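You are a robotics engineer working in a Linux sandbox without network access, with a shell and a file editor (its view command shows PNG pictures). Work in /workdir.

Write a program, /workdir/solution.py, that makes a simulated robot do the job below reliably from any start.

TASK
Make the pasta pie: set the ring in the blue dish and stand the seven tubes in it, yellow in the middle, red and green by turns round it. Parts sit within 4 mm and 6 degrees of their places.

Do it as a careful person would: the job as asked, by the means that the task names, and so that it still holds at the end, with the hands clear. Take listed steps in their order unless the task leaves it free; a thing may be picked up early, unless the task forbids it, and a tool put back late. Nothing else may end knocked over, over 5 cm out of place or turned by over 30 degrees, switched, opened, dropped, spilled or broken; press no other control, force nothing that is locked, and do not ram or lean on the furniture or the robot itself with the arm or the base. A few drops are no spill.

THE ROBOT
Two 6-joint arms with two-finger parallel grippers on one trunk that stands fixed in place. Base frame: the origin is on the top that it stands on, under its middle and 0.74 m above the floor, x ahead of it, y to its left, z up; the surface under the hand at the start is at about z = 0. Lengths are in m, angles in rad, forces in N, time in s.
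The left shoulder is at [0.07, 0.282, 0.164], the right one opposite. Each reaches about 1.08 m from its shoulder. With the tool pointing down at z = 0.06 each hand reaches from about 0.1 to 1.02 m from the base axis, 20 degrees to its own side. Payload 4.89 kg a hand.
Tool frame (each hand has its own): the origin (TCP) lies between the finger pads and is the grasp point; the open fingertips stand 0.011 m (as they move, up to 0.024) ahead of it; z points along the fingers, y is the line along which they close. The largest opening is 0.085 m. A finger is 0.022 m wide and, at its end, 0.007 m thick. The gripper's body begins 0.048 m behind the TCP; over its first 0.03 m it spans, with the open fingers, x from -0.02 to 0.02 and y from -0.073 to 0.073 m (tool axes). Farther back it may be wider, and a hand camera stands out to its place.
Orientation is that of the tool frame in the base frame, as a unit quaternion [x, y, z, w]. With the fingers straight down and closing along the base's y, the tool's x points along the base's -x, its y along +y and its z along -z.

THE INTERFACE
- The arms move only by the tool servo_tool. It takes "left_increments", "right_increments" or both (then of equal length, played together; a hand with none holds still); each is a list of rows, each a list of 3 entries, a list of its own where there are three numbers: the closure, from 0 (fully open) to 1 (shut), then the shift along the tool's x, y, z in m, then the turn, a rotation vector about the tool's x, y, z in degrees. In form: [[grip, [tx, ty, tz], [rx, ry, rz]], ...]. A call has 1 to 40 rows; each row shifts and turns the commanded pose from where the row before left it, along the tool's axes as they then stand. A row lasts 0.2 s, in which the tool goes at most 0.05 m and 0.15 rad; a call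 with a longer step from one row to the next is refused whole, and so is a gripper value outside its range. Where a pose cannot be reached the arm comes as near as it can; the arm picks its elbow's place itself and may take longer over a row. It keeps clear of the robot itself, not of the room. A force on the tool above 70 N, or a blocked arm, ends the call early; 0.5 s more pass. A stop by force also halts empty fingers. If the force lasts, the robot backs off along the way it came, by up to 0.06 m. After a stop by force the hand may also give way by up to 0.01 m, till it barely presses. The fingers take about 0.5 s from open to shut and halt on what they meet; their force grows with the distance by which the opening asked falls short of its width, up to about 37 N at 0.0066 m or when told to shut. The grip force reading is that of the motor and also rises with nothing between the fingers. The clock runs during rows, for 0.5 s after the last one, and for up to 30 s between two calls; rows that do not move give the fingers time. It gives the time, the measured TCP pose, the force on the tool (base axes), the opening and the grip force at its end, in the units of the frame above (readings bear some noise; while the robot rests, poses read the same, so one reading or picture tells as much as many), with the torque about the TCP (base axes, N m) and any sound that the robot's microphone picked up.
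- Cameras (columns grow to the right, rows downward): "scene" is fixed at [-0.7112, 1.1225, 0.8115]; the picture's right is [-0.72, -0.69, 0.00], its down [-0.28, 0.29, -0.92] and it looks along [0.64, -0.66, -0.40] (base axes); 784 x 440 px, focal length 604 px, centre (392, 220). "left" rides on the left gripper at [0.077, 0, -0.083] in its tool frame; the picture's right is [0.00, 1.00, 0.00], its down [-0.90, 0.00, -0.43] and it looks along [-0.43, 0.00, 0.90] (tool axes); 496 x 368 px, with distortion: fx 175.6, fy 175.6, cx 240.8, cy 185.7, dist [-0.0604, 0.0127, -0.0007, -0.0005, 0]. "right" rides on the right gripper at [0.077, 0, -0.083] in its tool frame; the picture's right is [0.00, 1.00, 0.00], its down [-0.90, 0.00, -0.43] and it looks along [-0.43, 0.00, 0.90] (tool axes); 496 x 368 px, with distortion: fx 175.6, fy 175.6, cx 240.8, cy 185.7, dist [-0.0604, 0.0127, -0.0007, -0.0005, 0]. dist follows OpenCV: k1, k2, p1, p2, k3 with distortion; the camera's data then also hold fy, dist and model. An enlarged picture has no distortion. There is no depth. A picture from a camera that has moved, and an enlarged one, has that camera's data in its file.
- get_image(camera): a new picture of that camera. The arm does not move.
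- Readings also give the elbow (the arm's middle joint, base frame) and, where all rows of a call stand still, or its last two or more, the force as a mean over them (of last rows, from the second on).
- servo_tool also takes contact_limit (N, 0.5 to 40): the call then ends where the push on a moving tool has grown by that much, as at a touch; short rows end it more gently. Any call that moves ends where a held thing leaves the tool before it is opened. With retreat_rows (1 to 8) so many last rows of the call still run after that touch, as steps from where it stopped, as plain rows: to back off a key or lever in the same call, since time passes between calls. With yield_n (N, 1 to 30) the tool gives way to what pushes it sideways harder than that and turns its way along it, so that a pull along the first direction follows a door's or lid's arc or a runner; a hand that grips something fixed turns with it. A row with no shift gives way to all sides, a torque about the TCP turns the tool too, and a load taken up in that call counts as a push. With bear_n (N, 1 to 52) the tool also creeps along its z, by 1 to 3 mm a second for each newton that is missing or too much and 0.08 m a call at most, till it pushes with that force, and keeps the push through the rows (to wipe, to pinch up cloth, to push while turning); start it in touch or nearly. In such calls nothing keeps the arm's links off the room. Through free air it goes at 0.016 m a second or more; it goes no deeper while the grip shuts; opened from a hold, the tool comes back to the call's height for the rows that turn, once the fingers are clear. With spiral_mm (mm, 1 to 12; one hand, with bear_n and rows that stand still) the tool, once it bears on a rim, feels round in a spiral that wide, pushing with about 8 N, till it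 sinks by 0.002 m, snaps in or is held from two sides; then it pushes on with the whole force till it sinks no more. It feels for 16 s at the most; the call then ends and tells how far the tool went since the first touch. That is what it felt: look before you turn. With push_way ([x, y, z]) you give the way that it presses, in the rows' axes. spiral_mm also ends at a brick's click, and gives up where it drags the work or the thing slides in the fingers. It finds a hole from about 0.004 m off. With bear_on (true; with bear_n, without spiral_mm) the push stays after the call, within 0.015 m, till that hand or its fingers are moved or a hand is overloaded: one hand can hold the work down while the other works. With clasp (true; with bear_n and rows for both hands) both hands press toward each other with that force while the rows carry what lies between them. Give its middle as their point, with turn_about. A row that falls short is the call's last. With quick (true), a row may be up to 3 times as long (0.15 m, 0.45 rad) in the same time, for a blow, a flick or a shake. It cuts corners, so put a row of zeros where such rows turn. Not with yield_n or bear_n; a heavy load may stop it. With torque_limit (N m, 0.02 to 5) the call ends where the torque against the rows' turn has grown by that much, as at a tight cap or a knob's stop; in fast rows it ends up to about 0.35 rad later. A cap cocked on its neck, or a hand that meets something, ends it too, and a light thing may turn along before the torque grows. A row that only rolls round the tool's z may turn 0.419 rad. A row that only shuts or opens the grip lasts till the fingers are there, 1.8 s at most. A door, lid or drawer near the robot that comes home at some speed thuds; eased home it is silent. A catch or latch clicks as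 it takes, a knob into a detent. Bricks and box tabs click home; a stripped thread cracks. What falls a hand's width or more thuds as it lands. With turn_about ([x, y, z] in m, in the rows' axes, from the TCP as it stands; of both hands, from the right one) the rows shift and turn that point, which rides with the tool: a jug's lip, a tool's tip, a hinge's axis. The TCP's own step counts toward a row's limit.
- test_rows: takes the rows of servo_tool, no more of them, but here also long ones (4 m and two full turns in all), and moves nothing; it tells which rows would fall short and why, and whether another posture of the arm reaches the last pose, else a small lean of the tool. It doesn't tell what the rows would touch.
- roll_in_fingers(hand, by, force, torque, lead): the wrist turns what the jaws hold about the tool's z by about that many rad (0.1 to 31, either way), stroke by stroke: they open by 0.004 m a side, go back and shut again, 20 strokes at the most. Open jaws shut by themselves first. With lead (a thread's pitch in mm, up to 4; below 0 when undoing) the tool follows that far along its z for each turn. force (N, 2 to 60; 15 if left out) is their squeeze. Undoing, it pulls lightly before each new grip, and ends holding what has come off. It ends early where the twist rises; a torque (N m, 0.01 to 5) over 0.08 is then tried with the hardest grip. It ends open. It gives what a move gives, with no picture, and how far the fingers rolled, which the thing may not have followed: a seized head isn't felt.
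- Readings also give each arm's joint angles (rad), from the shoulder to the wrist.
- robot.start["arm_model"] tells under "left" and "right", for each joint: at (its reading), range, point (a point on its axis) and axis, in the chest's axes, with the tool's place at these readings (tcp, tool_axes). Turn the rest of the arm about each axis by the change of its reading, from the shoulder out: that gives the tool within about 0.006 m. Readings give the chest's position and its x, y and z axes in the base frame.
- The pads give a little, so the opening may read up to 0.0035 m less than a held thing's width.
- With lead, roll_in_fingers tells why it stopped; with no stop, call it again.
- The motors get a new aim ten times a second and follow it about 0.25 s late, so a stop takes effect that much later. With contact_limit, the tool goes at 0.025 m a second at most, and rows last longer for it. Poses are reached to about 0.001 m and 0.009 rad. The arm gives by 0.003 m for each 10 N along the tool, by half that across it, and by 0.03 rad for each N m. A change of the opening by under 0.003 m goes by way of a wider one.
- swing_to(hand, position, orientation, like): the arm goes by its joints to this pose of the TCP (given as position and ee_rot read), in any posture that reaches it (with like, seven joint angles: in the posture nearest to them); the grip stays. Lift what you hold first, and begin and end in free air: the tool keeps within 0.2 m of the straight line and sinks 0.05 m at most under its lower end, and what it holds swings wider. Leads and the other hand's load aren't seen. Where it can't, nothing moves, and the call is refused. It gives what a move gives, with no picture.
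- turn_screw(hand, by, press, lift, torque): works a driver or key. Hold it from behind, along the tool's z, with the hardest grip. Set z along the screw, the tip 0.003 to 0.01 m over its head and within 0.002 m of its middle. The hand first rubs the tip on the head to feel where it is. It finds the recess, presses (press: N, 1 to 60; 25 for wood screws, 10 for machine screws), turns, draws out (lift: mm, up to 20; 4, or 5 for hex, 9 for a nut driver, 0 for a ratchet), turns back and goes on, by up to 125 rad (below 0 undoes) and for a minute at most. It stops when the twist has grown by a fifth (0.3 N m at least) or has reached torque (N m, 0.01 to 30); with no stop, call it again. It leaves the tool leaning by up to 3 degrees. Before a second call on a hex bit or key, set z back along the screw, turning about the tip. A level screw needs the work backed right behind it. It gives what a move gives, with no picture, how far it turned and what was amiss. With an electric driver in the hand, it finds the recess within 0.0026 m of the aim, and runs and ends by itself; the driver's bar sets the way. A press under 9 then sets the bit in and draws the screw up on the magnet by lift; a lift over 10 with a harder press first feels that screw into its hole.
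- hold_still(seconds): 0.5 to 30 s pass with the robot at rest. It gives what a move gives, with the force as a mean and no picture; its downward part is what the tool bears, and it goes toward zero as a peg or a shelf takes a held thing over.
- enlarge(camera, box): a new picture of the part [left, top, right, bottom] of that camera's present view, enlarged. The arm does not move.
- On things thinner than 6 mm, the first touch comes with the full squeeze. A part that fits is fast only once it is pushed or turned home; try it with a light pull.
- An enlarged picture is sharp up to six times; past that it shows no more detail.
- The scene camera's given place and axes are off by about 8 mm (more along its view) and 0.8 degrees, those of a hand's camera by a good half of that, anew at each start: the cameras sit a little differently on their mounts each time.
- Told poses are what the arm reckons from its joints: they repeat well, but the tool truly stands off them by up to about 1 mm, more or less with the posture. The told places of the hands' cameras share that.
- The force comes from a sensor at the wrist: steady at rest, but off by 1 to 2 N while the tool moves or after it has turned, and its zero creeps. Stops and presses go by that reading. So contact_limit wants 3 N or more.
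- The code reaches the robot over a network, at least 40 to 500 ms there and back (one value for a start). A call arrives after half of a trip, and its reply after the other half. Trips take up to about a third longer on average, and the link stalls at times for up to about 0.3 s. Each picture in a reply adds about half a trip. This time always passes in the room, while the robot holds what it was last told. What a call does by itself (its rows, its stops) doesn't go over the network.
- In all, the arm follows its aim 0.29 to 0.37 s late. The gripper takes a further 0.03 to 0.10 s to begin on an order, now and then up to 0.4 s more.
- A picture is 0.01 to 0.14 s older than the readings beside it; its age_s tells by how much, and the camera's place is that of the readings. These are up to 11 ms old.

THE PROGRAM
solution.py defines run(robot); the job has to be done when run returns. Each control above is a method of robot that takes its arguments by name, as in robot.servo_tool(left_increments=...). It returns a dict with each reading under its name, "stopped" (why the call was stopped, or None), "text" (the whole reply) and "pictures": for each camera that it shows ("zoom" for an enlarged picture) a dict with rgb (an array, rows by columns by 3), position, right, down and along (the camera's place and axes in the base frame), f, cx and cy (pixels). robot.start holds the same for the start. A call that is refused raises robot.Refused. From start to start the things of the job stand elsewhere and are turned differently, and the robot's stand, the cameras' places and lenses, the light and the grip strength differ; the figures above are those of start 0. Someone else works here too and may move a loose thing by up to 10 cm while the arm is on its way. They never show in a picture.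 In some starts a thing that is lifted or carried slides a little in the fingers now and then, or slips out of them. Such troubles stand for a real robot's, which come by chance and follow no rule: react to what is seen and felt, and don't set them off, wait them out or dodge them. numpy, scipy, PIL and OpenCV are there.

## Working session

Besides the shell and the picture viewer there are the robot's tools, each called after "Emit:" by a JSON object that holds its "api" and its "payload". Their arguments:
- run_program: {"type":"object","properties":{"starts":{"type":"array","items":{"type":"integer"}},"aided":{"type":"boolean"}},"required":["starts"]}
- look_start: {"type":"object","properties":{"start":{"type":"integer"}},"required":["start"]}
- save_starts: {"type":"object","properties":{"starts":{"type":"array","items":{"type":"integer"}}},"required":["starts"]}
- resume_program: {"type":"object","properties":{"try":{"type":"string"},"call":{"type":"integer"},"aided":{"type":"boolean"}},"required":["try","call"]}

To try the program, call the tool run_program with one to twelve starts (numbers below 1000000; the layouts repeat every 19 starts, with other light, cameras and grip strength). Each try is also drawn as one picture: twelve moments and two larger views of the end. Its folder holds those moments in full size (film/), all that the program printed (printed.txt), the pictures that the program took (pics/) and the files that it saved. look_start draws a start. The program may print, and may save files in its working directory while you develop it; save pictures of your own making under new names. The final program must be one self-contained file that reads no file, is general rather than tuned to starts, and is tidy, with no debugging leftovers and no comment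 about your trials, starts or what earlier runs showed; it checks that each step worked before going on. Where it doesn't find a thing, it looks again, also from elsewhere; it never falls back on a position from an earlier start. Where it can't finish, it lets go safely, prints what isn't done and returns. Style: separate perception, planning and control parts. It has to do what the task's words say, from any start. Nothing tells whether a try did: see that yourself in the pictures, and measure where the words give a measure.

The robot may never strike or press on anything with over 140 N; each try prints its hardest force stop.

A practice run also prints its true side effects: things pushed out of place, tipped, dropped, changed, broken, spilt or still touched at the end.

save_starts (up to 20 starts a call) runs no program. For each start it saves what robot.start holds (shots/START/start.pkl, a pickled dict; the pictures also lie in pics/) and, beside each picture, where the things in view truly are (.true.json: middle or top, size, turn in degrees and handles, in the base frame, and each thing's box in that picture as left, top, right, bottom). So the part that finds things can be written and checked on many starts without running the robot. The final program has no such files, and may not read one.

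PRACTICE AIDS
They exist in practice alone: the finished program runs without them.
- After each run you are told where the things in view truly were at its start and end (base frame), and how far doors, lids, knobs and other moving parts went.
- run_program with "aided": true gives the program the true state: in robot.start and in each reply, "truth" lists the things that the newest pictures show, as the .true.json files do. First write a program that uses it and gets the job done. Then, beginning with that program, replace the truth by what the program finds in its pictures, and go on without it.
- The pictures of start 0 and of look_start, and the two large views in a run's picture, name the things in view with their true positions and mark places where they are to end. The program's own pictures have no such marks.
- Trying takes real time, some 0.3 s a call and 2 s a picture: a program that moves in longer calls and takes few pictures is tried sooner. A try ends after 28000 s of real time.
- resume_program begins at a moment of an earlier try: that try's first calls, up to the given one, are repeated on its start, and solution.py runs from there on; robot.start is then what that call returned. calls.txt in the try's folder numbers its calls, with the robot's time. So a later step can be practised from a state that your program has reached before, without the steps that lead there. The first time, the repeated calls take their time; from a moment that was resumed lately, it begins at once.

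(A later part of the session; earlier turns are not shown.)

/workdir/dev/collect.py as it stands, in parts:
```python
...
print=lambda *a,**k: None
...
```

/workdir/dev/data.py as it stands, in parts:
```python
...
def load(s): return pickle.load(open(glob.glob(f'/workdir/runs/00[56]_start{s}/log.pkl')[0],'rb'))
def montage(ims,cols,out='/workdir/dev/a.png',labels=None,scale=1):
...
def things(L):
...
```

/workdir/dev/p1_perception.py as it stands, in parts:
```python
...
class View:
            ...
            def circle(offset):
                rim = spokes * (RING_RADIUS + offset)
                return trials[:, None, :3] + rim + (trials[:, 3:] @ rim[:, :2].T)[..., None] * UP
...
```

```bash
cd /workdir && cat dev/p0_common.py
```

```text
"""Pasta pie: set the baking ring in the blue dish and stand seven tubes in it.

The program works in rounds. Each round it looks at the table and into the dish
with the hand cameras, does the next step that is still missing, and so checks
the step before it. The file has four parts: shapes, perception, planning and
control. Lengths are in metres and angles in radians; a pose is a 4 x 4 matrix
in the base frame.
"""
import copy
import itertools
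from dataclasses import dataclass, field

import cv2
import numpy as np
from scipy.ndimage import gaussian_filter1d, map_coordinates
from scipy.optimize import least_squares
from scipy.spatial.transform import Rotation

# =============================================================================
# Shapes
# =============================================================================

DEG = np.pi / 180
UP = np.array([0.0, 0.0, 1.0])

TUBE_RADIUS, TUBE_LENGTH = 0.015, 0.048
FILLING_RADIUS, FILLING_RECESS = 0.0127, 0.0015
RING_RADIUS, RING_WALL, RING_HEIGHT = 0.0484, 0.0023, 0.034  # radius to mid-wall
CLASP_REACH, CLASP_HALF = 0.056, np.array([0.0063, 0.011, 0.01])
DISH_RADIUS, DISH_BORE, DISH_HEIGHT, DISH_FLOOR = 0.0599, 0.051, 0.0167, 0.008
BOARD_HALF = np.array([0.065, 0.07, 0.005])
LEAFLET_WIDTH, LEAFLET_LENGTH, LEAFLET_DEPTH, LEAFLET_LEAN = 0.42, 0.297, 0.195, 30 * DEG

# The pie as the leaflet draws it: the ring's clasp as seen from the robot, then
# each tube in the leaflet's order, with its bearing from the clasp (None: middle).
CLASP_BEARING = -110 * DEG
TUBE_PITCH = 0.0312
RECIPE = (("green", 140), ("red", 80), ("red", 200), ("green", 260),
          ("yellow", None), ("green", 20), ("red", 320))
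COLOURS = ("green", "red", "yellow")

FULL_OPENING = 0.085


def unit(vectors):
    return vectors / np.maximum(np.linalg.norm(vectors, axis=-1, keepdims=True), 1e-12)


def heading(angles):
    """Level unit vectors at these bearings."""
    angles = np.asarray(angles, float)
    return np.stack([np.cos(angles), np.sin(angles), np.zeros_like(angles)], -1)


def round_about(count):
    return np.arange(count) * 2 * np.pi / count


def lattice(*ranges):
    """Every combination of the given values, one to a row."""
    return np.stack(np.meshgrid(*ranges, indexing="ij"), -1).reshape(-1, len(ranges)).astype(float)


def level_gap(a, b):
    return np.linalg.norm(np.asarray(a)[..., :2] - np.asarray(b)[..., :2], axis=-1)


def turn(vector):
    return Rotation.from_rotvec(vector).as_matrix()


def turn_between(a, b):
    """Rotation vector that takes pose a to pose b, in the axes of a."""
    return Rotation.from_matrix(a[:3, :3].T @ b[:3, :3]).as_rotvec()


def make_pose(position, axes=None):
    pose = np.eye(4)
    pose[:3, 3] = position
    if axes is not None:
        pose[:3, :3] = axes
    return pose


def shifted(pose, shift):
    return make_pose(pose[:3, 3] + shift, pose[:3, :3])


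def place(pose, points):
    """Points given in the frame of a pose, in the base frame."""
    return points @ pose[:3, :3].T + pose[:3, 3]


def within(pose, points):
    """Points given in the base frame, in the frame of a pose."""
    return (points - pose[:3, 3]) @ pose[:3, :3]


def between(a, b, share):
    return make_pose(a[:3, 3] + share * (b[:3, 3] - a[:3, 3]), a[:3, :3] @ turn(share * turn_between(a, b)))


def steps(a, b, length, angle):
    """Poses along the straight way from a to b (without a), at most so far apart."""
    count = int(np.ceil(max(np.linalg.norm(b[:3, 3] - a[:3, 3]) / length,
                            np.linalg.norm(turn_between(a, b)) / angle, 1)))
    return [between(a, b, (k + 1) / count) for k in range(count)]


def pointing_down(yaw=0.0, pitch=0.0):
    """Tool axes with the fingers down; a positive pitch swings the view backward."""
    return turn(yaw * UP) @ np.diag([-1.0, 1.0, -1.0]) @ turn([0.0, pitch, 0.0])


def fingertip(opening):
    """How far the fingertips stand ahead of the TCP."""
    return float(np.interp(opening, [0.0, 0.017, 0.03, 0.043, 0.06, 0.085],
                           [0.024, 0.0242, 0.0236, 0.0224, 0.019, 0.011]))


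def hand_boxes(opening):
    """The gripper and its camera as boxes (x, y and z ranges) in the tool frame."""
    pad, tip = opening / 2, fingertip(opening)
    finger = [((-0.011, 0.011), (pad, pad + 0.007), (tip - 0.038, tip)),
              ((-0.007, 0.007), (pad + 0.007, pad + 0.0135), (tip - 0.04, tip - 0.007)),
              ((-0.014, 0.014), (pad, pad + 0.033), (-0.048, tip - 0.04))]
    mirrored = [(x, (-y[1], -y[0]), z) for x, y, z in finger]
    return finger + mirrored + [((-0.02, 0.02), (-0.073, 0.073), (-0.09, -0.048)),
                                ((-0.054, -0.03), (-0.02, 0.02), (-0.118, -0.078)),
                                ((-0.038, 0.038), (-0.038, 0.038), (-0.19, -0.094)),
                                ((0.06, 0.093), (-0.014, 0.014), (-0.115, -0.081))]


@dataclass
class Tube:
    colour: str
    centre: np.ndarray
    axis: np.ndarray = field(default_factory=UP.copy)

    @property
    def upright(self):
        return abs(self.axis[2]) > np.cos(5 * DEG)

    @property
    def top(self):
        return self.centre + self.axis * TUBE_LENGTH / 2

    @property
    def pose(self):
        across = unit(np.cross(self.axis, [1.0, 0.0, 0.0] if abs(self.axis[2]) > 0.7 else UP))
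        return make_pose(self.centre, np.c_[across, np.cross(self.axis, across), self.axis])

    def surface(self, margin=0.0):
        rim = heading(round_about(12)) * (TUBE_RADIUS + margin)
        levels = np.linspace(-1, 1, 3) * (TUBE_LENGTH / 2 + margin)
        return place(self.pose, np.vstack([rim + UP * level for level in levels]))


@dataclass
class Scene:
    """What stands where. The dish, the ring and the leaflet are placed by their feet."""
    dish: np.ndarray = None
    ring: np.ndarray = None
    leaflet: np.ndarray = None
    boards: list = field(default_factory=list)
    loose: list = field(default_factory=list)  # tubes outside the dish
    in_dish: list = field(default_factory=list)
    table_sides: tuple = (-0.58, 0.48)  # the wall stands at the right one
```

```bash
cd /workdir && cat dev/p1_perception.py
```

```text
# =============================================================================
# Perception
# =============================================================================

def ramp(values, low, high):
    return np.clip((values - low) / (high - low), 0.0, 1.0)


def mean_seen(values, axis=-1, least=1):
    """Mean that leaves out what was not seen, and falls off where under `least` values were."""
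    return np.nansum(values, axis) / np.maximum(np.sum(~np.isnan(values), axis), least)


def colour_layers(rgb):
    """Per-pixel features: memberships of the colours, and channels for finding edges."""
    image = cv2.GaussianBlur(rgb.astype(np.float32), (0, 0), 0.8)
    red, _, blue = np.moveaxis(image, -1, 0)
    hue, saturation, value = np.moveaxis(cv2.cvtColor(image / 255, cv2.COLOR_RGB2HSV), -1, 0)
    hue = (hue + 60) % 360 - 60
    lit = ramp(value, 0.05, 0.1)

    def band(low, high):
        return ramp(hue, low - 2, low + 2) * ramp(hue, high + 2, high - 2) * lit

    return {"red": band(-4, 21) * ramp(saturation - 0.013 * np.maximum(hue, 5), 0.3, 0.39),
            "yellow": band(32, 59) * ramp(saturation + 0.011 * np.minimum(hue, 48), 0.85, 0.92),
            "green": band(61, 140) * ramp(saturation, 0.18, 0.26),
            "blue": band(200, 250) * ramp(saturation, 0.25, 0.4),
            "wood": band(4, 34) * ramp(saturation, 0.1, 0.2),
            "pale": ramp(saturation, 0.28, 0.18) * ramp(value, 0.25, 0.4),
            "log red": np.log(red + 8), "log blue": np.log(blue + 8),
            "blue level": blue.copy(), "blue over red": blue - red}


class View:
    """A picture free of distortion. What it does not show reads as NaN."""

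    def __init__(self, picture, mount):
        self.told_position = np.asarray(picture["position"], float)
        self.told_axes = np.array([picture["right"], picture["down"], picture["along"]], float)
        self.focal = picture["f"]
        self.middle = np.array([picture["cx"], picture["cy"]]) - 0.5
        self.layers = colour_layers(picture["rgb"])
        self.set_mount(mount)

    def set_mount(self, mount):
        """Apply how the camera sits off its told place: a shift and a turn in its own axes."""
        self.position = self.told_position + mount[:3] @ self.told_axes
        self.axes = turn(mount[3:]).T @ self.told_axes

    def project(self, points):
        local = (points - self.position) @ self.axes.T
        return local[..., :2] / np.maximum(local[..., 2:], 1e-3) * self.focal + self.middle

    def on_plane(self, pixels, origin, normal=UP):
        """Where the rays of these pixels meet a plane."""
        rays = ((pixels - self.middle) / self.focal) @ self.axes[:2] + self.axes[2]
        return self.position + rays * ((origin - self.position) @ normal / (rays @ normal))[..., None]

    def pixel_size(self, point):
        return (point - self.position) @ self.axes[2] / self.focal

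    def sample(self, layer, points):
        pixels = self.project(points)
        return map_coordinates(self.layers[layer], [pixels[..., 1], pixels[..., 0]], order=1, cval=np.nan)

    def without(self, solids, layers=None):
        """A copy in which the convex hulls of these sets of points count as not seen."""
        hidden = np.zeros(self.layers["red"].shape, np.uint8)
        for points in solids:
            if np.max((points - self.position) @ self.axes[2]) > 0.02:
                cv2.fillConvexPoly(hidden, cv2.convexHull(np.round(self.project(points)).astype(np.int32)), 1)
        view = copy.copy(self)
        view.layers = {name: np.where(hidden, np.float32(np.nan), layer) if name in (layers or self.layers) else layer
                       for name, layer in self.layers.items()}
        return view

    def blobs(self, layer, height, least_area):
        """(area, middle) of each patch of a colour, taken to lie at this height."""
        _, _, stats, middles = cv2.connectedComponentsWithStats((self.layers[layer] > 0.5).astype(np.uint8))
        points = self.on_plane(middles[1:], UP * height)
        sizes = self.pixel_size(points)
        areas = stats[1:, cv2.CC_STAT_AREA] * sizes ** 2
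        return [(area, point) for area, point, size in zip(areas, points, sizes) if area > least_area and size > 0]


def best_of(score, trials):
    values = np.concatenate([score(part) for part in np.array_split(trials, len(trials) // 2000 + 1)])
    return trials[np.argmax(values)], float(values.max())


def climb(score, start, spread, rounds=6):
    """Maximise a score over rows of parameters, by ever narrower clouds of trials."""
    clouds = np.random.default_rng(0).uniform(-1, 1, (rounds, 30 * np.count_nonzero(spread), len(start)))
    clouds[:, 0] = 0
    best, value = np.asarray(start, float), 0.0
    for k, cloud in enumerate(clouds):
        best, value = best_of(score, best + cloud * spread * 0.08 ** (k / (rounds - 1)))
    return best, value


def laid_out(trials, points):
    """Points of a thing on the table, for each row of (x, y, yaw)."""
    points = np.asarray(points)
    ahead, aside = heading(trials[:, 2])[:, None], heading(trials[:, 2] + np.pi / 2)[:, None]
    return (trials * [1, 1, 0])[:, None] + points[:, :1] * ahead + points[:, 1:2] * aside + points[:, 2:] * UP


# --- Circles: the dish's rim and the tubes' fillings --------------------------

def circle_edge(view, layer, centre, radius, reach, least_step):
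    """Pixels near a level circle where a layer falls most steeply on the way out."""
    size = view.pixel_size(centre)
    if size <= 0:
        return np.zeros((0, 2))
    spokes = heading(round_about(120))
    reach = max(reach, 2.5 * size)
    radii = radius + np.arange(-reach, reach, size / 2)
    profile = view.sample(layer, centre + spokes[:, None] * radii[:, None])
    fall = np.nan_to_num(-2 * gaussian_filter1d(profile, 1.5, axis=1, order=1, mode="nearest"))
    peak = np.clip(fall.argmax(1), 1, len(radii) - 2)
    before, at, after = (fall[np.arange(len(peak)), peak + k] for k in (-1, 0, 1))
    finer = np.clip(0.5 * (before - after) / np.minimum(before - 2 * at + after, -1e-9), -1, 1)
    good = (at > least_step) & (at >= np.maximum(before, after)) & ~np.isnan(profile).any(1)
    return view.project(centre + spokes * (radii[peak] + finer * size / 2)[:, None])[good]


def off_circle(view, pixels, centre, radius, normal=UP):
    return np.linalg.norm(view.on_plane(pixels, centre, normal) - centre, axis=-1) - radius


def robust_fit(misfit, start, scale):
    return least_squares(lambda x: misfit(x) / scale, start, loss="cauchy", x_scale=1e-3, max_nfev=40).x


def fit_dish(views, guess, calibrate=False):
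    """Fit the rim of the dish. Returns its foot, the camera's mount and the share of the rim that fits.

    With `calibrate`, the views come from one camera in several poses and its mount is fitted too.
    """
    def off_rim(x):
        for view in views if calibrate else ():
            view.set_mount(x[2:])
        return [off_circle(view, pixels, np.r_[x[:2], DISH_HEIGHT], DISH_RADIUS) for view, pixels in zip(views, edges)]

    start = np.r_[guess[:2], np.zeros(6 if calibrate else 0)]
    x = start
    for reach in (0.02, 0.008, 0.003, 0.0015) if calibrate else (0.007, 0.003, 0.0015):
        edges = [circle_edge(view, "blue over red", np.r_[x[:2], DISH_HEIGHT], DISH_RADIUS, reach, 2.5)
                 for view in views]
        x = robust_fit(lambda v: np.concatenate(off_rim(v) + [0.01 * (v - start)]), x, reach / 6)
    shares = [np.sum(np.abs(off) < 0.0005) / 120 for off in off_rim(x)]
    return np.r_[x[:2], 0.0], x[2:], min(shares)


def off_filling(view, pixels, top, axis=UP):
    """The filling lies below the rim, which hides its near side."""
    return np.maximum(off_circle(view, pixels, top, FILLING_RADIUS, axis),
                      off_circle(view, pixels, top - axis * FILLING_RECESS, FILLING_RADIUS, axis))


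def fit_filling(views, guess, tilt_axis=None):
    """Fit the filling of a standing tube. Returns its top, its axis and the share of the edge that fits."""
    def unpack(x):
        return x[:3], UP if tilt_axis is None else turn(x[3] * tilt_axis) @ UP

    def off_edge(x):
        return np.concatenate([off_filling(view, pixels, *unpack(x)) for view, pixels in zip(views, edges)])

    start = np.r_[guess, [] if tilt_axis is None else 0.0]
    x = start
    for reach in (0.005, 0.003, 0.0015):
        edges = [circle_edge(view, "blue level", x[:3] - UP * FILLING_RECESS / 2, FILLING_RADIUS - reach / 3, reach, 5)
                 for view in views]
        x = robust_fit(lambda v: np.r_[off_edge(v), 1e4 * reach ** 2 * (v - start)[:3], reach * (v - start)[3:]],
                       x, reach / 3)
    return *unpack(x), np.sum(np.abs(off_edge(x)) < 0.0007) / (120 * len(views))


# --- Things on the table ------------------------------------------------------

def find_table_sides(views):
    """Where the wood ends on the right and on the left."""
    across = np.arange(0.44, 0.8, 0.005)
    sides = []
    for sign in (-1, 1):
        points = lattice(np.arange(0.2, 0.55, 0.02), sign * across, [0.0]).reshape(-1, len(across), 3)
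        wood = mean_seen(np.vstack([view.sample("wood", points) for view in views]), axis=0)
        sides.append(sign * across[np.argmax(np.cumsum(wood - 0.35))])
    return tuple(sides)


def bright_outline(views, inside, outside):
    """A score for how much brighter than its surround a flat thing is, all along its edge."""
    def score(trials):
        inner, outer = laid_out(trials, inside), laid_out(trials, outside)
        steps_up = [np.clip(2 * (view.sample("log blue", inner) - view.sample("log blue", outer)), -1, 1)
                    for view in views]
        return mean_seen(np.array(steps_up), axis=0).mean(-1)
    return score


def leaflet_point(across, along):
    """A point of the sheet, from the middle of its foot; x runs to the back."""
    across, along = np.broadcast_arrays(across, along)
    return np.stack([along * np.sin(LEAFLET_LEAN), across, along * np.cos(LEAFLET_LEAN)], -1)


def find_leaflet(views):
    def outline(inset):
        half, along = LEAFLET_WIDTH / 2, np.linspace(0.02, 0.14, 4)
        return np.vstack([leaflet_point(np.linspace(0.01 - half, half - 0.01, 16), inset),
                          leaflet_point(half - inset, along), leaflet_point(inset - half, along)])

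    trials = lattice(np.arange(0.25, 0.72, 0.015), np.arange(-0.3, 0.31, 0.025), np.arange(-28, 29, 4) * DEG)
    rough, _ = best_of(bright_outline(views, outline(0.012), outline(-0.025)), trials)
    (x, y, yaw), value = climb(bright_outline(views, outline(0.005), outline(-0.008)), rough, [0.02, 0.03, 4 * DEG], 8)
    return make_pose([x, y, 0.0], turn(yaw * UP)) if value > 0.45 else None


def clear_of_leaflet(points, leaflet, margin):
    if leaflet is None:
        return np.ones(np.shape(points)[:-1], bool)
    local = within(leaflet, points * [1, 1, 0])
    return (local[..., 0] < -margin) | (np.abs(local[..., 1]) > LEAFLET_WIDTH / 2 + margin)


def without_leaflet(views, leaflet):
    if leaflet is None:
        return views
    sheet = leaflet_point(np.array([-0.5, 0.5, 0.5, -0.5]) * LEAFLET_WIDTH, np.array([0.01, 0.01, 0.3, 0.3]))
    return [view.without([place(leaflet, sheet)]) for view in views]


def table_points(scene, step, margin):
    """A grid over the table, clear of the leaflet and of the robot's feet."""
    points = lattice(np.arange(0.0, 0.66, step), np.arange(*scene.table_sides, step), [0.0])
    feet = np.array([[0.0, 0.0], [0.06, 0.42], [0.06, -0.42]])
    free = level_gap(points[:, None], feet).min(1) > 0.04 + margin
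    return points[free & clear_of_leaflet(points, scene.leaflet, margin)]


def find_dish(views, scene):
    spokes = heading(round_about(24))
    rim, beyond = spokes * (DISH_RADIUS - 0.004) + UP * DISH_HEIGHT, spokes * (DISH_RADIUS + 0.008) + UP * DISH_HEIGHT

    def score(trials):
        return mean_seen(np.hstack([view.sample("blue", laid_out(trials, rim))
                                    - view.sample("blue", laid_out(trials, beyond)) for view in views]), least=24)

    rough, _ = best_of(score, table_points(scene, 0.008, 0.04))
    foot, value = climb(score, rough, [0.008, 0.008, 0.0])
    return foot if value > 0.3 else None


def find_boards(views, scene):
    def outline(inset):
        (x, y), shares = BOARD_HALF[:2] - inset, np.linspace(-0.75, 0.75, 4)
        top = [2 * BOARD_HALF[2]]
        return np.vstack([lattice([-x, x], shares * BOARD_HALF[1], top), lattice(shares * BOARD_HALF[0], [-y, y], top)])

    spots = table_points(scene, 0.012, 0.04)
    patches = spots[:, None] + lattice([-0.03, 0, 0.03], [-0.03, 0, 0.03], [2 * BOARD_HALF[2]])
    spots = spots[mean_seen(np.hstack([view.sample("pale", patches) for view in views])) > 0.2]
    boards = []
    while len(spots) and len(boards) < 2:
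        trials = np.vstack([spots + UP * yaw for yaw in np.arange(0, 90, 10) * DEG])
        rough, _ = best_of(bright_outline(views, outline(0.012), outline(-0.012)), trials)
        fine = bright_outline(views, outline(0.003), outline(-0.003))
        (x, y, yaw), value = max((climb(fine, rough + UP * quarter, [0.015, 0.015, 12 * DEG], 8)
                                  for quarter in (0, np.pi / 2)), key=lambda fit: fit[1])
        if value < 0.5:
            break
        boards.append(make_pose([x, y, BOARD_HALF[2]], turn(yaw * UP)))
        spots = spots[level_gap(spots, [x, y]) > 0.11]
    return boards


def find_ring(views, scene):
    """Rough pose of the ring outside the dish, from its dark wall; its clasp is left open."""
    spokes = heading(round_about(24))
    wall = spokes * RING_RADIUS + UP * RING_HEIGHT / 2

    def score(trials):
        points, darker = laid_out(trials, wall), []
        for view in views:
            sight = view.position - points
            beside = spokes * (0.007 + np.abs((sight * spokes).sum(-1) / sight[..., 2]) * RING_HEIGHT / 2)[..., None]
            around = np.minimum(view.sample("log red", points + beside), view.sample("log red", points - beside))
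            darker.append(np.clip(2 * (around - view.sample("log red", points)), -0.5, 1))
        return mean_seen(np.array(darker), axis=0).mean(-1)

    spots = table_points(scene, 0.007, 0.04)
    rough, _ = best_of(score, spots[level_gap(spots, scene.dish) > 0.03])
    foot, value = climb(score, rough, [0.007, 0.007, 0.0])
    return make_pose(foot) if value > 0.3 else None


def fit_ring(views, guess, reach):
    """Exact pose of the ring from close views, x toward its clasp; None if it is not there."""
    def change(first, second):
        return np.hstack([np.sqrt(np.hypot(*(view.sample(layer, first) - view.sample(layer, second)
                                             for layer in ("log red", "log blue")))) for view in views])

    spokes = heading(round_about(60))

    def rim_score(width):
        def score(trials):
            def circle(offset):
                rim = spokes * (RING_RADIUS + offset)
                return trials[:, None, :3] + rim + (trials[:, 3:] @ rim[:, :2].T)[..., None] * UP
            sides = [change(circle(sign * (RING_WALL - width) / 2), circle(sign * (RING_WALL + width) / 2))
                     for sign in (-1, 1)]
            return mean_seen(np.minimum(*sides) + np.mean(sides, axis=0), least=40) / 2
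        return score

    offsets = np.arange(-reach, reach + 1e-6, 0.001)
    trials = np.r_[guess + UP * RING_HEIGHT, 0.0, 0.0] + lattice(offsets, offsets, [0], [0], [0])
    rough, _ = best_of(rim_score(RING_WALL), trials)
    top, value = climb(rim_score(0.0012), rough, [0.0015, 0.0015, 0, 0, 0])
    if value < 0.3:
        return None

    def clasp_score(trials):
        def sides(inset):
            x, y, z = CLASP_HALF[0] - inset, CLASP_HALF[1] - inset, [top[2] - 0.001]
            edge = np.vstack([lattice([-0.002, 0.001, 0.004], [-y, y], z), lattice([x], [-0.007, 0, 0.007], z)])
            return laid_out(trials, edge + [CLASP_REACH, 0.0, 0.0])
        return sum(mean_seen(change(sides(inset), sides(-inset)), least=6) for inset in (0.0007, 0.002))

    (_, _, yaw), _ = best_of(clasp_score, lattice([top[0]], [top[1]], round_about(720)))
    pose = make_pose(top[:3] - UP * RING_HEIGHT, turn(yaw * UP))
    pose[3, 0] = value
    return pose


# --- Tubes --------------------------------------------------------------------

def tube_samples():
    """Sample points of a tube as seen by a camera: its side, rim, filling and surround.

    Their coordinates run toward the camera, across the tube, along it, and along its picture.
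    """
    def arc(angles, radius, along, outward=0.0):
        return [(radius * np.cos(a), (radius + outward) * np.sin(a), along, -outward * np.cos(a)) for a in angles]

    half, lengthwise = TUBE_LENGTH / 2, np.linspace(-0.0205, 0.0205, 5)
    front = np.arcsin(np.linspace(-0.84, 0.84, 5))
    side = sum((arc(front, TUBE_RADIUS, along) for along in lengthwise), [])
    rim = arc(round_about(8), (TUBE_RADIUS + FILLING_RADIUS) / 2, half)
    filling = arc(round_about(8), FILLING_RADIUS - 0.003, half)
    surround = (arc(front, TUBE_RADIUS, -half, 0.0025) + arc(front + np.pi, TUBE_RADIUS, half, 0.0025)
                + sum((arc([-np.pi / 2, np.pi / 2], TUBE_RADIUS, along, 0.0025) for along in lengthwise), []))
    return [np.array(part) for part in (side, rim, filling, surround)]


TUBE_SAMPLES = tube_samples()


def tube_axes(trials):
    return heading(trials[..., 3]) * np.sin(trials[..., 4:5]) + UP * np.cos(trials[..., 4:5])


def tube_score(views, colour):
    """A score for rows of (x, y, z, bearing, tilt): the overlap of such a tube with its colour."""
    def score(trials):
        centres, axes = trials[:, :3], tube_axes(trials)
        shared, joint = 0.0, 0.25
        for view in views:
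            sight = unit(view.position - centres)
            end_on = (sight * axes).sum(-1)
            along = axes * np.where(end_on < 0, -1, 1)[:, None]
            across = unit(np.cross(along, sight))
            frames = np.stack([np.cross(across, along), across, along, np.cross(sight, across)], 1)
            side, rim, filling, surround = (centres[:, None] + part @ frames for part in TUBE_SAMPLES)
            for points, area in ((side, np.sqrt(np.maximum(1 - end_on ** 2, 0))), (rim, 0.14 * np.abs(end_on))):
                coloured = view.sample(colour, points)
                shared = shared + area * np.nan_to_num(coloured).mean(-1)
                joint = joint + area * (~np.isnan(coloured)).mean(-1)
            wrong = view.sample(colour, filling) + 0.5 * (1 - view.sample("pale", filling)) * np.abs(axes[:, 2:])
            joint = joint + 0.35 * np.abs(end_on) * np.nan_to_num(wrong).mean(-1)
            joint = joint + 0.5 * np.nan_to_num(view.sample(colour, surround)).mean(-1)
        return shared / joint
    return score


def fit_tube(views, colour, near):
    """The tube that best explains a patch of colour, and its score."""
    around = near + lattice([-0.03, 0, 0.03], [-0.03, 0, 0.03], [0])
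    views = [view for view in views if not np.isnan(view.sample("pale", around)).all()]
    if not views:
        return None, 0.0
    score, offsets, fits = tube_score(views, colour), np.arange(-0.03, 0.031, 0.006), []
    for floor in (0.0, 2 * BOARD_HALF[2]):
        for height, bearings, tilt in ((TUBE_LENGTH / 2, [0], 0), (TUBE_RADIUS, round_about(6) / 2, np.pi / 2)):
            rough, _ = best_of(score, lattice(near[0] + offsets, near[1] + offsets, [floor + height], bearings, [tilt]))
            fits.append(climb(score, rough, [0.006, 0.006, 0, tilt / 4, 0], 5))
    best, value = max(fits, key=lambda fit: fit[1])
    return Tube(colour, best[:3], tube_axes(best)), value


def pie_hull(dish):
    rim = heading(round_about(24)) * RING_RADIUS
    return dish + np.vstack([rim + UP * DISH_FLOOR, rim + UP * (DISH_FLOOR + TUBE_LENGTH)])


def find_tubes(views, scene, wanted):
    """The tubes outside the dish that lie where `wanted` holds, the surest first."""
    sauce = scene.dish + heading(round_about(24)) * DISH_BORE + UP * DISH_FLOOR
    views = [view.without([sauce], ["red"]).without([tube.surface(0.004) for tube in scene.in_dish], COLOURS)
             for view in views]
    found = []
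    for colour in COLOURS:
        tried = []
        for _ in range(10):
            patches = [(area, point) for view in views for area, point in view.blobs(colour, 0.022, 1.5e-4)
                       if wanted(point) and all(level_gap(point, other) > 0.015 for other in tried)]
            if not patches:
                break
            point = max(patches, key=lambda patch: patch[0])[1]
            tube, value = fit_tube(views, colour, point)
            if value > 0.33 and all(np.linalg.norm(tube.centre - other.centre) > 0.024 for _, other in found):
                found.append((value, tube))
                tube.value = value
                views = [view.without([tube.surface(0.003)], COLOURS) for view in views]
            else:
                tried.append(point)
    return [tube for _, tube in sorted(found, key=lambda entry: -entry[0])]
```

```bash
cd /workdir && cat dev/base.py dev/collect.py dev/data.py dev/t1.py dev/mont.py
```

```text
import numpy as np, pickle
from scipy.spatial.transform import Rotation as Rot
R0=np.diag([-1.,1,-1])
def down(yaw=0,pitch=0):
    return Rot.from_euler('z',yaw,degrees=True).as_matrix()@R0@Rot.from_euler('y',pitch,degrees=True).as_matrix()
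class B:
    def __init__(s,robot):
        s.r=robot; s.st=robot.start; s.g={'left':0.,'right':0.}; s.log=[]
    def pose(s,h): return np.array(s.st[h+'_position']),Rot.from_quat(s.st[h+'_ee_rot']).as_matrix()
    def call(s,h,rows,**k):
        for i in range(0,len(rows),40):
            s.st=s.r.servo_tool(**{h+'_increments':rows[i:i+40]},**k)
            if s.st['stopped']: print('  STOP',s.st['stopped']); break
        ex={k:v for k,v in s.st.items() if not k.startswith(('left_','right_','chest','left j','right j')) and k not in('text','truth','pictures','stopped','time_s')}
        if ex: print('  EX',ex)
    def move(s,h,p=None,R=None,step=0.045,still=0,**k):
        p0,Ra=s.pose(h); p=p0 if p is None else np.array(p,float); R=Ra if R is None else R
        w=Rot.from_matrix(Ra.T@R).as_rotvec()
        n=int(max(1,np.ceil(np.linalg.norm(p-p0)/step),np.ceil(np.linalg.norm(w)/0.14)))
        rows=[]
        for i in range(n):
            Ri=Ra@Rot.from_rotvec(w*i/n).as_matrix()
            rows.append([s.g[h],(Ri.T@(p-p0)/n).tolist(),np.degrees(w/n).tolist()])
        rows+=[[s.g[h],[0,0,0],[0,0,0]]]*still
        s.call(h,rows,**k)
        p1,R1=s.pose(h)
        print('move',h,'t',s.st['time_s'],p1,'err',np.round((p1-p)*1000,1),np.round(Rot.from_matrix(R1@R.T).as_rotvec(degrees=True),2),'F',s.st[h+'_contact_force'],s.st.get(h+'_mean force'),'w',s.st[h+'_width'],s.st[h+'_grasp_force'])
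    def grip(s,h,g,n=1):
        s.g[h]=float(g); s.call(h,[[float(g),[0,0,0],[0,0,0]]]*n)
        print('grip',h,g,'w',s.st[h+'_width'],'gf',s.st[h+'_grasp_force'],'F',s.st[h+'_contact_force'])
    def pic(s,h,tag,box=None):
        r=s.r.get_image(camera=h) if box is None else s.r.enlarge(camera=h,box=[int(b) for b in box])
        p=list(r['pictures'].values())[0]
        s.truth=r.get('truth')
        s.log.append(dict(tag=tag,hand=h,box=box,pic=p,st={k:v for k,v in s.st.items() if k not in('pictures','text')},truth=r.get('truth')))
        return p
    def save(s): pickle.dump(s.log,open('log.pkl','wb'))
import numpy as np, pickle
print=lambda *a,**k: None
from scipy.spatial.transform import Rotation as Rot
R0=np.diag([-1.,1,-1])
def down(yaw=0,pitch=0):
    return Rot.from_euler('z',yaw,degrees=True).as_matrix()@R0@Rot.from_euler('y',pitch,degrees=True).as_matrix()
class B:
    def __init__(s,robot):
        s.r=robot; s.st=robot.start; s.g={'left':0.,'right':0.}; s.log=[]
    def pose(s,h): return np.array(s.st[h+'_position']),Rot.from_quat(s.st[h+'_ee_rot']).as_matrix()
    def call(s,h,rows,**k):
        for i in range(0,len(rows),40):
            s.st=s.r.servo_tool(**{h+'_increments':rows[i:i+40]},**k)
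            if s.st['stopped']: print('  STOP',s.st['stopped']); break
        ex={k:v for k,v in s.st.items() if not k.startswith(('left_','right_','chest','left j','right j')) and k not in('text','truth','pictures','stopped','time_s')}
        if ex: print('  EX',ex)
    def move(s,h,p=None,R=None,step=0.045,still=0,**k):
        p0,Ra=s.pose(h); p=p0 if p is None else np.array(p,float); R=Ra if R is None else R
        w=Rot.from_matrix(Ra.T@R).as_rotvec()
        n=int(max(1,np.ceil(np.linalg.norm(p-p0)/step),np.ceil(np.linalg.norm(w)/0.14)))
        rows=[]
        for i in range(n):
            Ri=Ra@Rot.from_rotvec(w*i/n).as_matrix()
            rows.append([s.g[h],(Ri.T@(p-p0)/n).tolist(),np.degrees(w/n).tolist()])
        rows+=[[s.g[h],[0,0,0],[0,0,0]]]*still
        s.call(h,rows,**k)
        p1,R1=s.pose(h)
        print('move',h,'t',s.st['time_s'],p1,'err',np.round((p1-p)*1000,1),np.round(Rot.from_matrix(R1@R.T).as_rotvec(degrees=True),2),'F',s.st[h+'_contact_force'],s.st.get(h+'_mean force'),'w',s.st[h+'_width'],s.st[h+'_grasp_force'])
    def grip(s,h,g,n=1):
        s.g[h]=float(g); s.call(h,[[float(g),[0,0,0],[0,0,0]]]*n)
        print('grip',h,g,'w',s.st[h+'_width'],'gf',s.st[h+'_grasp_force'],'F',s.st[h+'_contact_force'])
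    def pic(s,h,tag,box=None):
        r=s.r.get_image(camera=h) if box is None else s.r.enlarge(camera=h,box=[int(b) for b in box])
        p=list(r['pictures'].values())[0]
        s.truth=r.get('truth')
        s.log.append(dict(tag=tag,hand=h,box=box,pic=p,st={k:v for k,v in s.st.items() if k not in('pictures','text')},truth=r.get('truth')))
        return p
    def save(s): pickle.dump(s.log,open('log.pkl','wb'))
def run(robot):
    b=B(robot)
    things={}
    def note():
        for t in b.truth: things[(t['name'],round(t['centre'][0],2),round(t['centre'][1],2))]=t
    for h in ('left','right'):
        p,R=b.pose(h); b.move(h,[p[0],p[1],0.36])
    S={'left':1,'right':-1}
    for h in S: b.move(h,[0.44,0.3*S[h],0.36],down(0,18))
    for h in S:
        b.pic(h,'park'); note()
        b.pic(h,'parkz',[0,0,300,222]); note(); b.pic(h,'parkz',[196,0,496,222]); note()
    for h in S:
        b.move(h,[0.3,0.1*S[h],0.3],down(0,25)); b.pic(h,'mid'); note()
        d=[t for t in things.values() if 'dish' in t['name']]
        d=np.array(d[0]['centre'] if d else [0.355,-0.089,0]); d[2]=0
        for off,yaw in (((0,0,0.26),0),((0,0.07,0.14),0),((0,-0.07,0.14),0),((0,0,0.12),-110*S[h]),((0,0,0.12),0),((0,0,0.12),100*S[h])):
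            b.move(h,d+off,down(yaw,0),still=1); b.pic(h,'cal',[110,100,370,293] if off[1] else [160,120,320,240])
        b.move(h,d+[0,0,0.2],down(0,0))
        for t in list(things.values()):
            c=np.array(t['centre'])
            if ('tube' in t['name'] or 'ring' in t['name']) and c[1]*S[h]>0 and np.hypot(c[0]-0.06,abs(c[1])-0.42)>0.3 and 0.2<c[0]<d[0]+0.1:
                b.move(h,[c[0],c[1],0.13],down(0,0),still=1); b.pic(h,'ring' if 'ring' in t['name'] else 'tube',[160,120,320,240])
        p,R=b.pose(h); b.move(h,[p[0],p[1],0.3])
        b.move(h,[0.44,0.3*S[h],0.36],down(0,18))
    b.log[0]['things']=list(things.values())
    b.save()
import pickle,glob,numpy as np,cv2
def load(s): return pickle.load(open(glob.glob(f'/workdir/runs/00[56]_start{s}/log.pkl')[0],'rb'))
def montage(ims,cols,out='/workdir/dev/a.png',labels=None,scale=1):
    ims=[cv2.resize(np.ascontiguousarray(i if i.ndim==3 else np.dstack([i]*3)),None,fx=scale,fy=scale,interpolation=cv2.INTER_AREA) for i in ims]
    h=max(i.shape[0] for i in ims); w=max(i.shape[1] for i in ims)
    rows=-(-len(ims)//cols); M=np.zeros((rows*h,cols*w,3),np.uint8)
    for k,i in enumerate(ims):
        i=np.ascontiguousarray(i)
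        if labels: cv2.putText(i,str(labels[k]),(3,12),0,0.45,(255,255,0),1)
        M[k//cols*h:k//cols*h+i.shape[0],k%cols*w:k%cols*w+i.shape[1]]=i
    cv2.imwrite(out,M[:,:,::-1])
COL=['yellow','red','green','red','green','red','green']
def things(L):
    T=L[0]['things']; tubes=[t for t in T if 'tube' in t['name']]
    key=lambda t:tuple(t['centre'])
    before=set()
    for e in L:
        o=[key(t) for t in e['truth'] if 'tube' in t['name']]
        before|={(a,b) for i,a in enumerate(o) for b in o[i+1:]}
    for _ in range(3): before|={(a,d) for a,b in before for c,d in before if b==c}
    tubes.sort(key=lambda t:sum(1 for a,b in before if b==key(t)))
    for t,c in zip(tubes,COL): t['colour']=c
    g=lambda n:[t for t in T if n in t['name']]
    return dict(tubes=tubes,dish=g('dish')[0],ring=g('ring')[0],boards=g('board'),leaflet=g('leaflet')[0])
import time,sys
from data import *
exec(open('p0_common.py').read()+open('p1_perception.py').read())
np.set_printoptions(precision=1,suppress=True,linewidth=170)
M=pickle.load(open('mounts.pkl','rb'))
vals=[]
_climb=climb
def climb(*a,**k):
    r=_climb(*a,**k); vals.append(round(r[1],2)); return r
def mk(s,e):
    h=e['hand']; tool=make_pose(e['st'][h+'_position'],Rotation.from_quat(e['st'][h+'_ee_rot']).as_matrix())
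    return View(e['pic'],M[s,h][:6]).without([place(tool,lattice(*b)) for b in hand_boxes(e['st'][h+'_width'])[:7]])
if __name__=='__main__':
  for s in map(int,sys.argv[1:]):
    L=load(s); W=things(L); T=[time.time()]
    V=[mk(s,e) for e in L if e['tag']=='parkz']
    sc=Scene(); sc.table_sides=find_table_sides(V); sc.leaflet=find_leaflet(V); lv=vals[-1]; T.append(time.time())
    V=without_leaflet(V,sc.leaflet)
    sc.dish=find_dish(V,sc); dv=vals[-1]; T.append(time.time())
    sc.boards=find_boards(V,sc); bv=vals[-4:]; T.append(time.time())
    ring=find_ring(V,sc); rv=vals[-1]; T.append(time.time())
    tubes=find_tubes(V,sc,lambda p:-0.1<p[0]<0.75 and sc.table_sides[0]<p[1]<sc.table_sides[1]+0.03); T.append(time.time())
    print(s,np.round(np.array(sc.table_sides)-W['dish']['centre'][1],2).tolist(),'leaf',lv,within(sc.leaflet,np.array(W['leaflet']['centre']))[:2]*1000,'dish',dv,'%.1f'%(level_gap(sc.dish,W['dish']['centre'])*1000),'boards',max(bv[:2]),max(bv[2:]),np.array([min(level_gap(b[:3,3],t['centre']) for t in W['boards'])*1000 for b in sc.boards]),'ring',rv,ring is not None and '%.1f'%(level_gap(ring[:3,3],W['ring']['centre'])*1000),np.diff(T))
    o=[]
    for t in tubes:
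        g=min(W['tubes'],key=lambda g:level_gap(g['centre'],t.centre)); d=np.linalg.norm(g['centre']-t.centre)*1000
        o.append('%s%.2f/%.0f%s'%(t.colour[0],t.value,d,'' if (g['tilt']==0)==t.upright and g['colour']==t.colour else '!!'))
    print('    ',len(tubes),' '.join(o))
import sys,cv2,numpy as np
out=sys.argv[1]; cols=int(sys.argv[2]); ims=[cv2.imread(f) for f in sys.argv[3:]]
h=max(i.shape[0] for i in ims); w=max(i.shape[1] for i in ims)
rows=-(-len(ims)//cols)
M=np.zeros((rows*h,cols*w,3),np.uint8)
for k,i in enumerate(ims):
    cv2.putText(i,sys.argv[3+k].split('/')[-1][:-4],(3,12),0,0.45,(0,255,255),1)
    M[k//cols*h:k//cols*h+i.shape[0],k%cols*w:k%cols*w+i.shape[1]]=i
cv2.imwrite(out,M)
```

```bash
cd /workdir && python3 -c "
import pickle,json
s=pickle.load(open('shots/0/start.pkl','rb'))
print(s.keys())
print(json.dumps(s['arm_model'],indent=None)[:3000])
print(s['text'][:1500])
"; ls shots/0 shots/0/pics; cat shots/0/pics/*scene*.true.json | head -c 3500
```

```text
dict_keys(['stopped', 'text', 'time_s', 'left_position', 'left_ee_rot', 'left_contact_force', 'left_wrist_torque', 'left_width', 'left_grasp_force', 'left_joint angles', 'left_elbow', 'right_position', 'right_ee_rot', 'right_contact_force', 'right_wrist_torque', 'right_width', 'right_grasp_force', 'right_joint angles', 'right_elbow', 'chest position', 'chest axes', 'pictures', 'arm_model'])
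{"left": {"at": [-0.07086, 0.29147, 0.0, 1.41581, 1.7078, 1.57027, -0.07051], "range": [[-2.96706, 2.96706], [-1.65806, 1.95477], [0.0, 0.0], [0.03491, 2.86234], [-1.15192, 4.76475], [-2.96706, 2.96706], [-3.05433, 3.05433]], "point": [[0.06, 0.42, 0.0], [0.0698, 0.2823, 0.0], [0.0698, 0.2823, 0.0], [0.1823, 0.4217, 0.4071], [0.5697, 0.4492, 0.3538], [0.5787, 0.3225, 0.3538], [0.6785, 0.3295, 0.2538]], "axis": [[0.0, 0.0, -1.0], [-0.0709, 0.9975, 0.0], [0.0, 0.0, 0.0], [-0.0709, 0.9975, 0.0], [0.0709, -0.9975, 0.0], [0.9975, 0.0709, 0.0005], [-0.0006, 0.0005, 1.0]], "slides": [false, false, false, false, false, false, false], "tcp": [0.6786, 0.3295, 0.1118], "tool_axes": [[-1.0, -0.0004, -0.0006], [-0.0004, 1.0, -0.0005], [0.0006, -0.0005, -1.0]]}, "right": {"at": [0.01187, 0.28641, 0.0, 1.40115, 1.68704, 1.57062, 0.01169], "range": [[-2.96706, 2.96706], [-1.65806, 1.95477], [0.0, 0.0], [0.03491, 2.86234], [-1.15192, 4.76475], [-2.96706, 2.96706], [-3.05433, 3.05433]], "point": [[0.06, -0.42, 0.0], [0.0584, -0.282, 0.0], [0.0584, -0.282, 0.0], [0.18, -0.4116, 0.4077], [0.5693, -0.407, 0.3621], [0.5678, -0.28, 0.3621], [0.6677, -0.2788, 0.262]], "axis": [[0.0, 0.0, 1.0], [-0.0118, 0.9999, 0.0], [0.0, 0.0, 0.0], [-0.0118, 0.9999, 0.0], [0.0118, -0.9999, 0.0], [-0.9999, -0.0118, 0.0004], [-0.0004, 0.0002, -1.0]], "slides": [false, false, false, false, false, false, false], "tcp": [0.6677, -0.2788, 0.12], "tool_axes": [[-1.0, -0.0002, 0.0004], [-0.0002, 1.0, 0.0002], [-0.0004, 0.0002, -1.0]]}}
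time_s: 0.0
left_position: [0.6786, 0.3294, 0.2758]
left_ee_rot: [0.0, 1.0, 0.0, 0.0]
left_contact_force: [0.0, 0.0, 0.0]
left_wrist_torque: [0.0, 0.0, 0.0]
left_width: 0.0853
left_grasp_force: 0.0
left_joint angles: [-0.072, 0.291, 0.0, 1.415, 1.709, 1.571, -0.07]
left_elbow: [0.1821, 0.4219, 0.5712]
right_position: [0.6676, -0.2789, 0.284]
right_ee_rot: [0.0, 1.0, 0.0, 0.0]
right_contact_force: [0.0, 0.0, 0.0]
right_wrist_torque: [0.0, 0.0, 0.0]
right_width: 0.0853
right_grasp_force: 0.0
right_joint angles: [0.012, 0.286, 0.0, 1.401, 1.688, 1.571, 0.012]
right_elbow: [0.1802, -0.412, 0.572]
chest position: [0.0001, 0.0, 0.164]
chest axes: [[1.0, 0.0, 0.0], [0.0, 1.0, 0.0], [0.0, 0.0, 1.0]]
shots/0:
pics
start.pkl

shots/0/pics:
000_left.json
000_left.png
000_left.true.json
000_right.json
000_right.png
000_right.true.json
000_scene.json
000_scene.png
000_scene.true.json
{"time_s": 0.0, "things": [{"name": "baking ring", "centre": [0.314, 0.337, 0.017], "size": [0.112, 0.099, 0.034], "yaw": -62.0, "tilt": 0, "foot_top_z": [0.0, 0.034], "box": [301, 298, 340, 333]}, {"name": "filled pasta tube", "centre": [0.432, -0.274, 0.034], "size": [0.03, 0.03, 0.048], "yaw": 38.0, "tilt": 0, "foot_top_z": [0.01, 0.058], "box": [440, 216, 449, 233]}, {"name": "filled pasta tube", "centre": [0.426, 0.208, 0.024], "size": [0.03, 0.03, 0.048], "yaw": -54.0, "tilt": 0, "foot_top_z": [0.0, 0.048], "box": [327, 269, 339, 290]}, {"name": "filled pasta tube", "centre": [0.436, 0.087, 0.024], "size": [0.03, 0.03, 0.048], "yaw": 171.0, "tilt": 0, "foot_top_z": [0.0, 0.048], "box": [357, 254, 368, 273]}, {"name": "filled pasta tube", "centre": [0.265, -0.26, 0.024], "size": [0.03, 0.03, 0.048], "yaw": -78.0, "tilt": 0, "foot_top_z": [0.0, 0.048], "box": [478, 235, 489, 253]}, {"name": "filled pasta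 tube", "centre": [0.409, -0.206, 0.034], "size": [0.03, 0.03, 0.048], "yaw": 39.0, "tilt": 0, "foot_top_z": [0.01, 0.058], "box": [431, 224, 441, 242]}, {"name": "filled pasta tube", "centre": [0.289, -0.362, 0.024], "size": [0.03, 0.03, 0.048], "yaw": 166.0, "tilt": 0, "foot_top_z": [0.0, 0.048], "box": [491, 223, 502, 240]}, {"name": "leaflet", "centre": [0.64, -0.119, 0.133], "size": [0.42, 0.193, 0.265], "yaw": -87.0, "tilt": 0, "foot_top_z": [0.0, 0.265], "box": [299, 147, 428, 260]}, {"name": "floured board", "centre": [0.413, -0.237, 0.005], "size": [0.13, 0.14, 0.01], "yaw": -84.0, "tilt": 0, "foot_top_z": [0.0, 0.01], "box": [419, 227, 471, 252]}]}
```

View /workdir/start0/pics/000_scene.png

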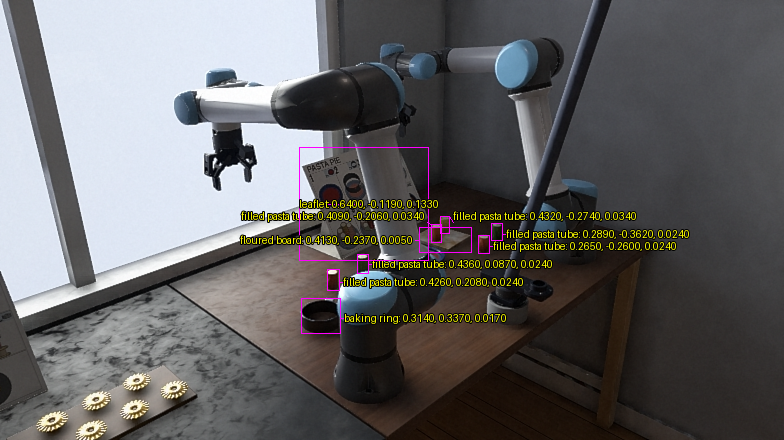

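```bash
cd /workdir/dev && cat > lay2.py <<'E'
from data import *
ims=[];W={}
for s in range(19):
    w=things(load(s)); W[s]=w
    im=np.full((260,400,3),255,np.uint8)
    P=lambda x,y:(int(200-y*330),int(240-x*330))
    for c,r in (((0,0),.05),((.06,.42),.075),((.06,-.42),.075)): cv2.circle(im,P(*c),int(r*330),(120,120,120),-1)
    for b in w['boards']+[w['leaflet']]:
        a=np.radians(b['yaw']);R=np.array([[np.cos(a),-np.sin(a)],[np.sin(a),np.cos(a)]])
        pts=[P(*(np.array(b['centre'][:2])+R@(np.array(k)*b['size'][:2]/2))) for k in((1,1),(1,-1),(-1,-1),(-1,1))]
        cv2.polylines(im,[np.array(pts)],True,(150,100,50),1)
    cv2.circle(im,P(*w['dish']['centre'][:2]),20,(0,0,255),2); r=w['ring']; cv2.circle(im,P(*r['centre'][:2]),16,(0,0,0),1)
    a=np.radians(r['yaw']); cv2.circle(im,P(r['centre'][0]+.056*np.cos(a),r['centre'][1]+.056*np.sin(a)),3,(0,0,0),-1)
    for t in w['tubes']:
        col={'red':(220,0,0),'green':(0,160,0),'yellow':(220,190,0)}[t['colour']]
        if t['tilt']==0: cv2.circle(im,P(*t['centre'][:2]),5,col,-1)
        else:
            cv2.rectangle(im,P(t['centre'][0]-.02,t['centre'][1]-.02),P(t['centre'][0]+.02,t['centre'][1]+.02),col,2)
    ims.append(im)
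pickle.dump(W,open('worlds.pkl','wb'))
for k,i in enumerate(ims): cv2.putText(i,str(k),(5,20),0,0.7,(0,0,0),2)
montage(ims,4)
print([ (s,t) for s in W for t in W[s]['tubes'] if t['tilt']][:3])
E
python3 lay2.py
```

```text
[(2, {'name': 'filled pasta tube', 'centre': [0.409, -0.013, 0.015], 'size': [0.03, 0.03, 0.048], 'yaw': -5.0, 'tilt': 90, 'foot_top_z': [-0.005, 0.035], 'colour': 'green'}), (4, {'name': 'filled pasta tube', 'centre': [0.405, -0.015, 0.015], 'size': [0.03, 0.03, 0.048], 'yaw': -171.0, 'tilt': 90, 'foot_top_z': [-0.003, 0.032], 'colour': 'green'}), (4, {'name': 'filled pasta tube', 'centre': [0.325, -0.171, 0.015], 'size': [0.03, 0.03, 0.048], 'yaw': 15.0, 'tilt': 90, 'foot_top_z': [-0.006, 0.036], 'colour': 'red'})]
```

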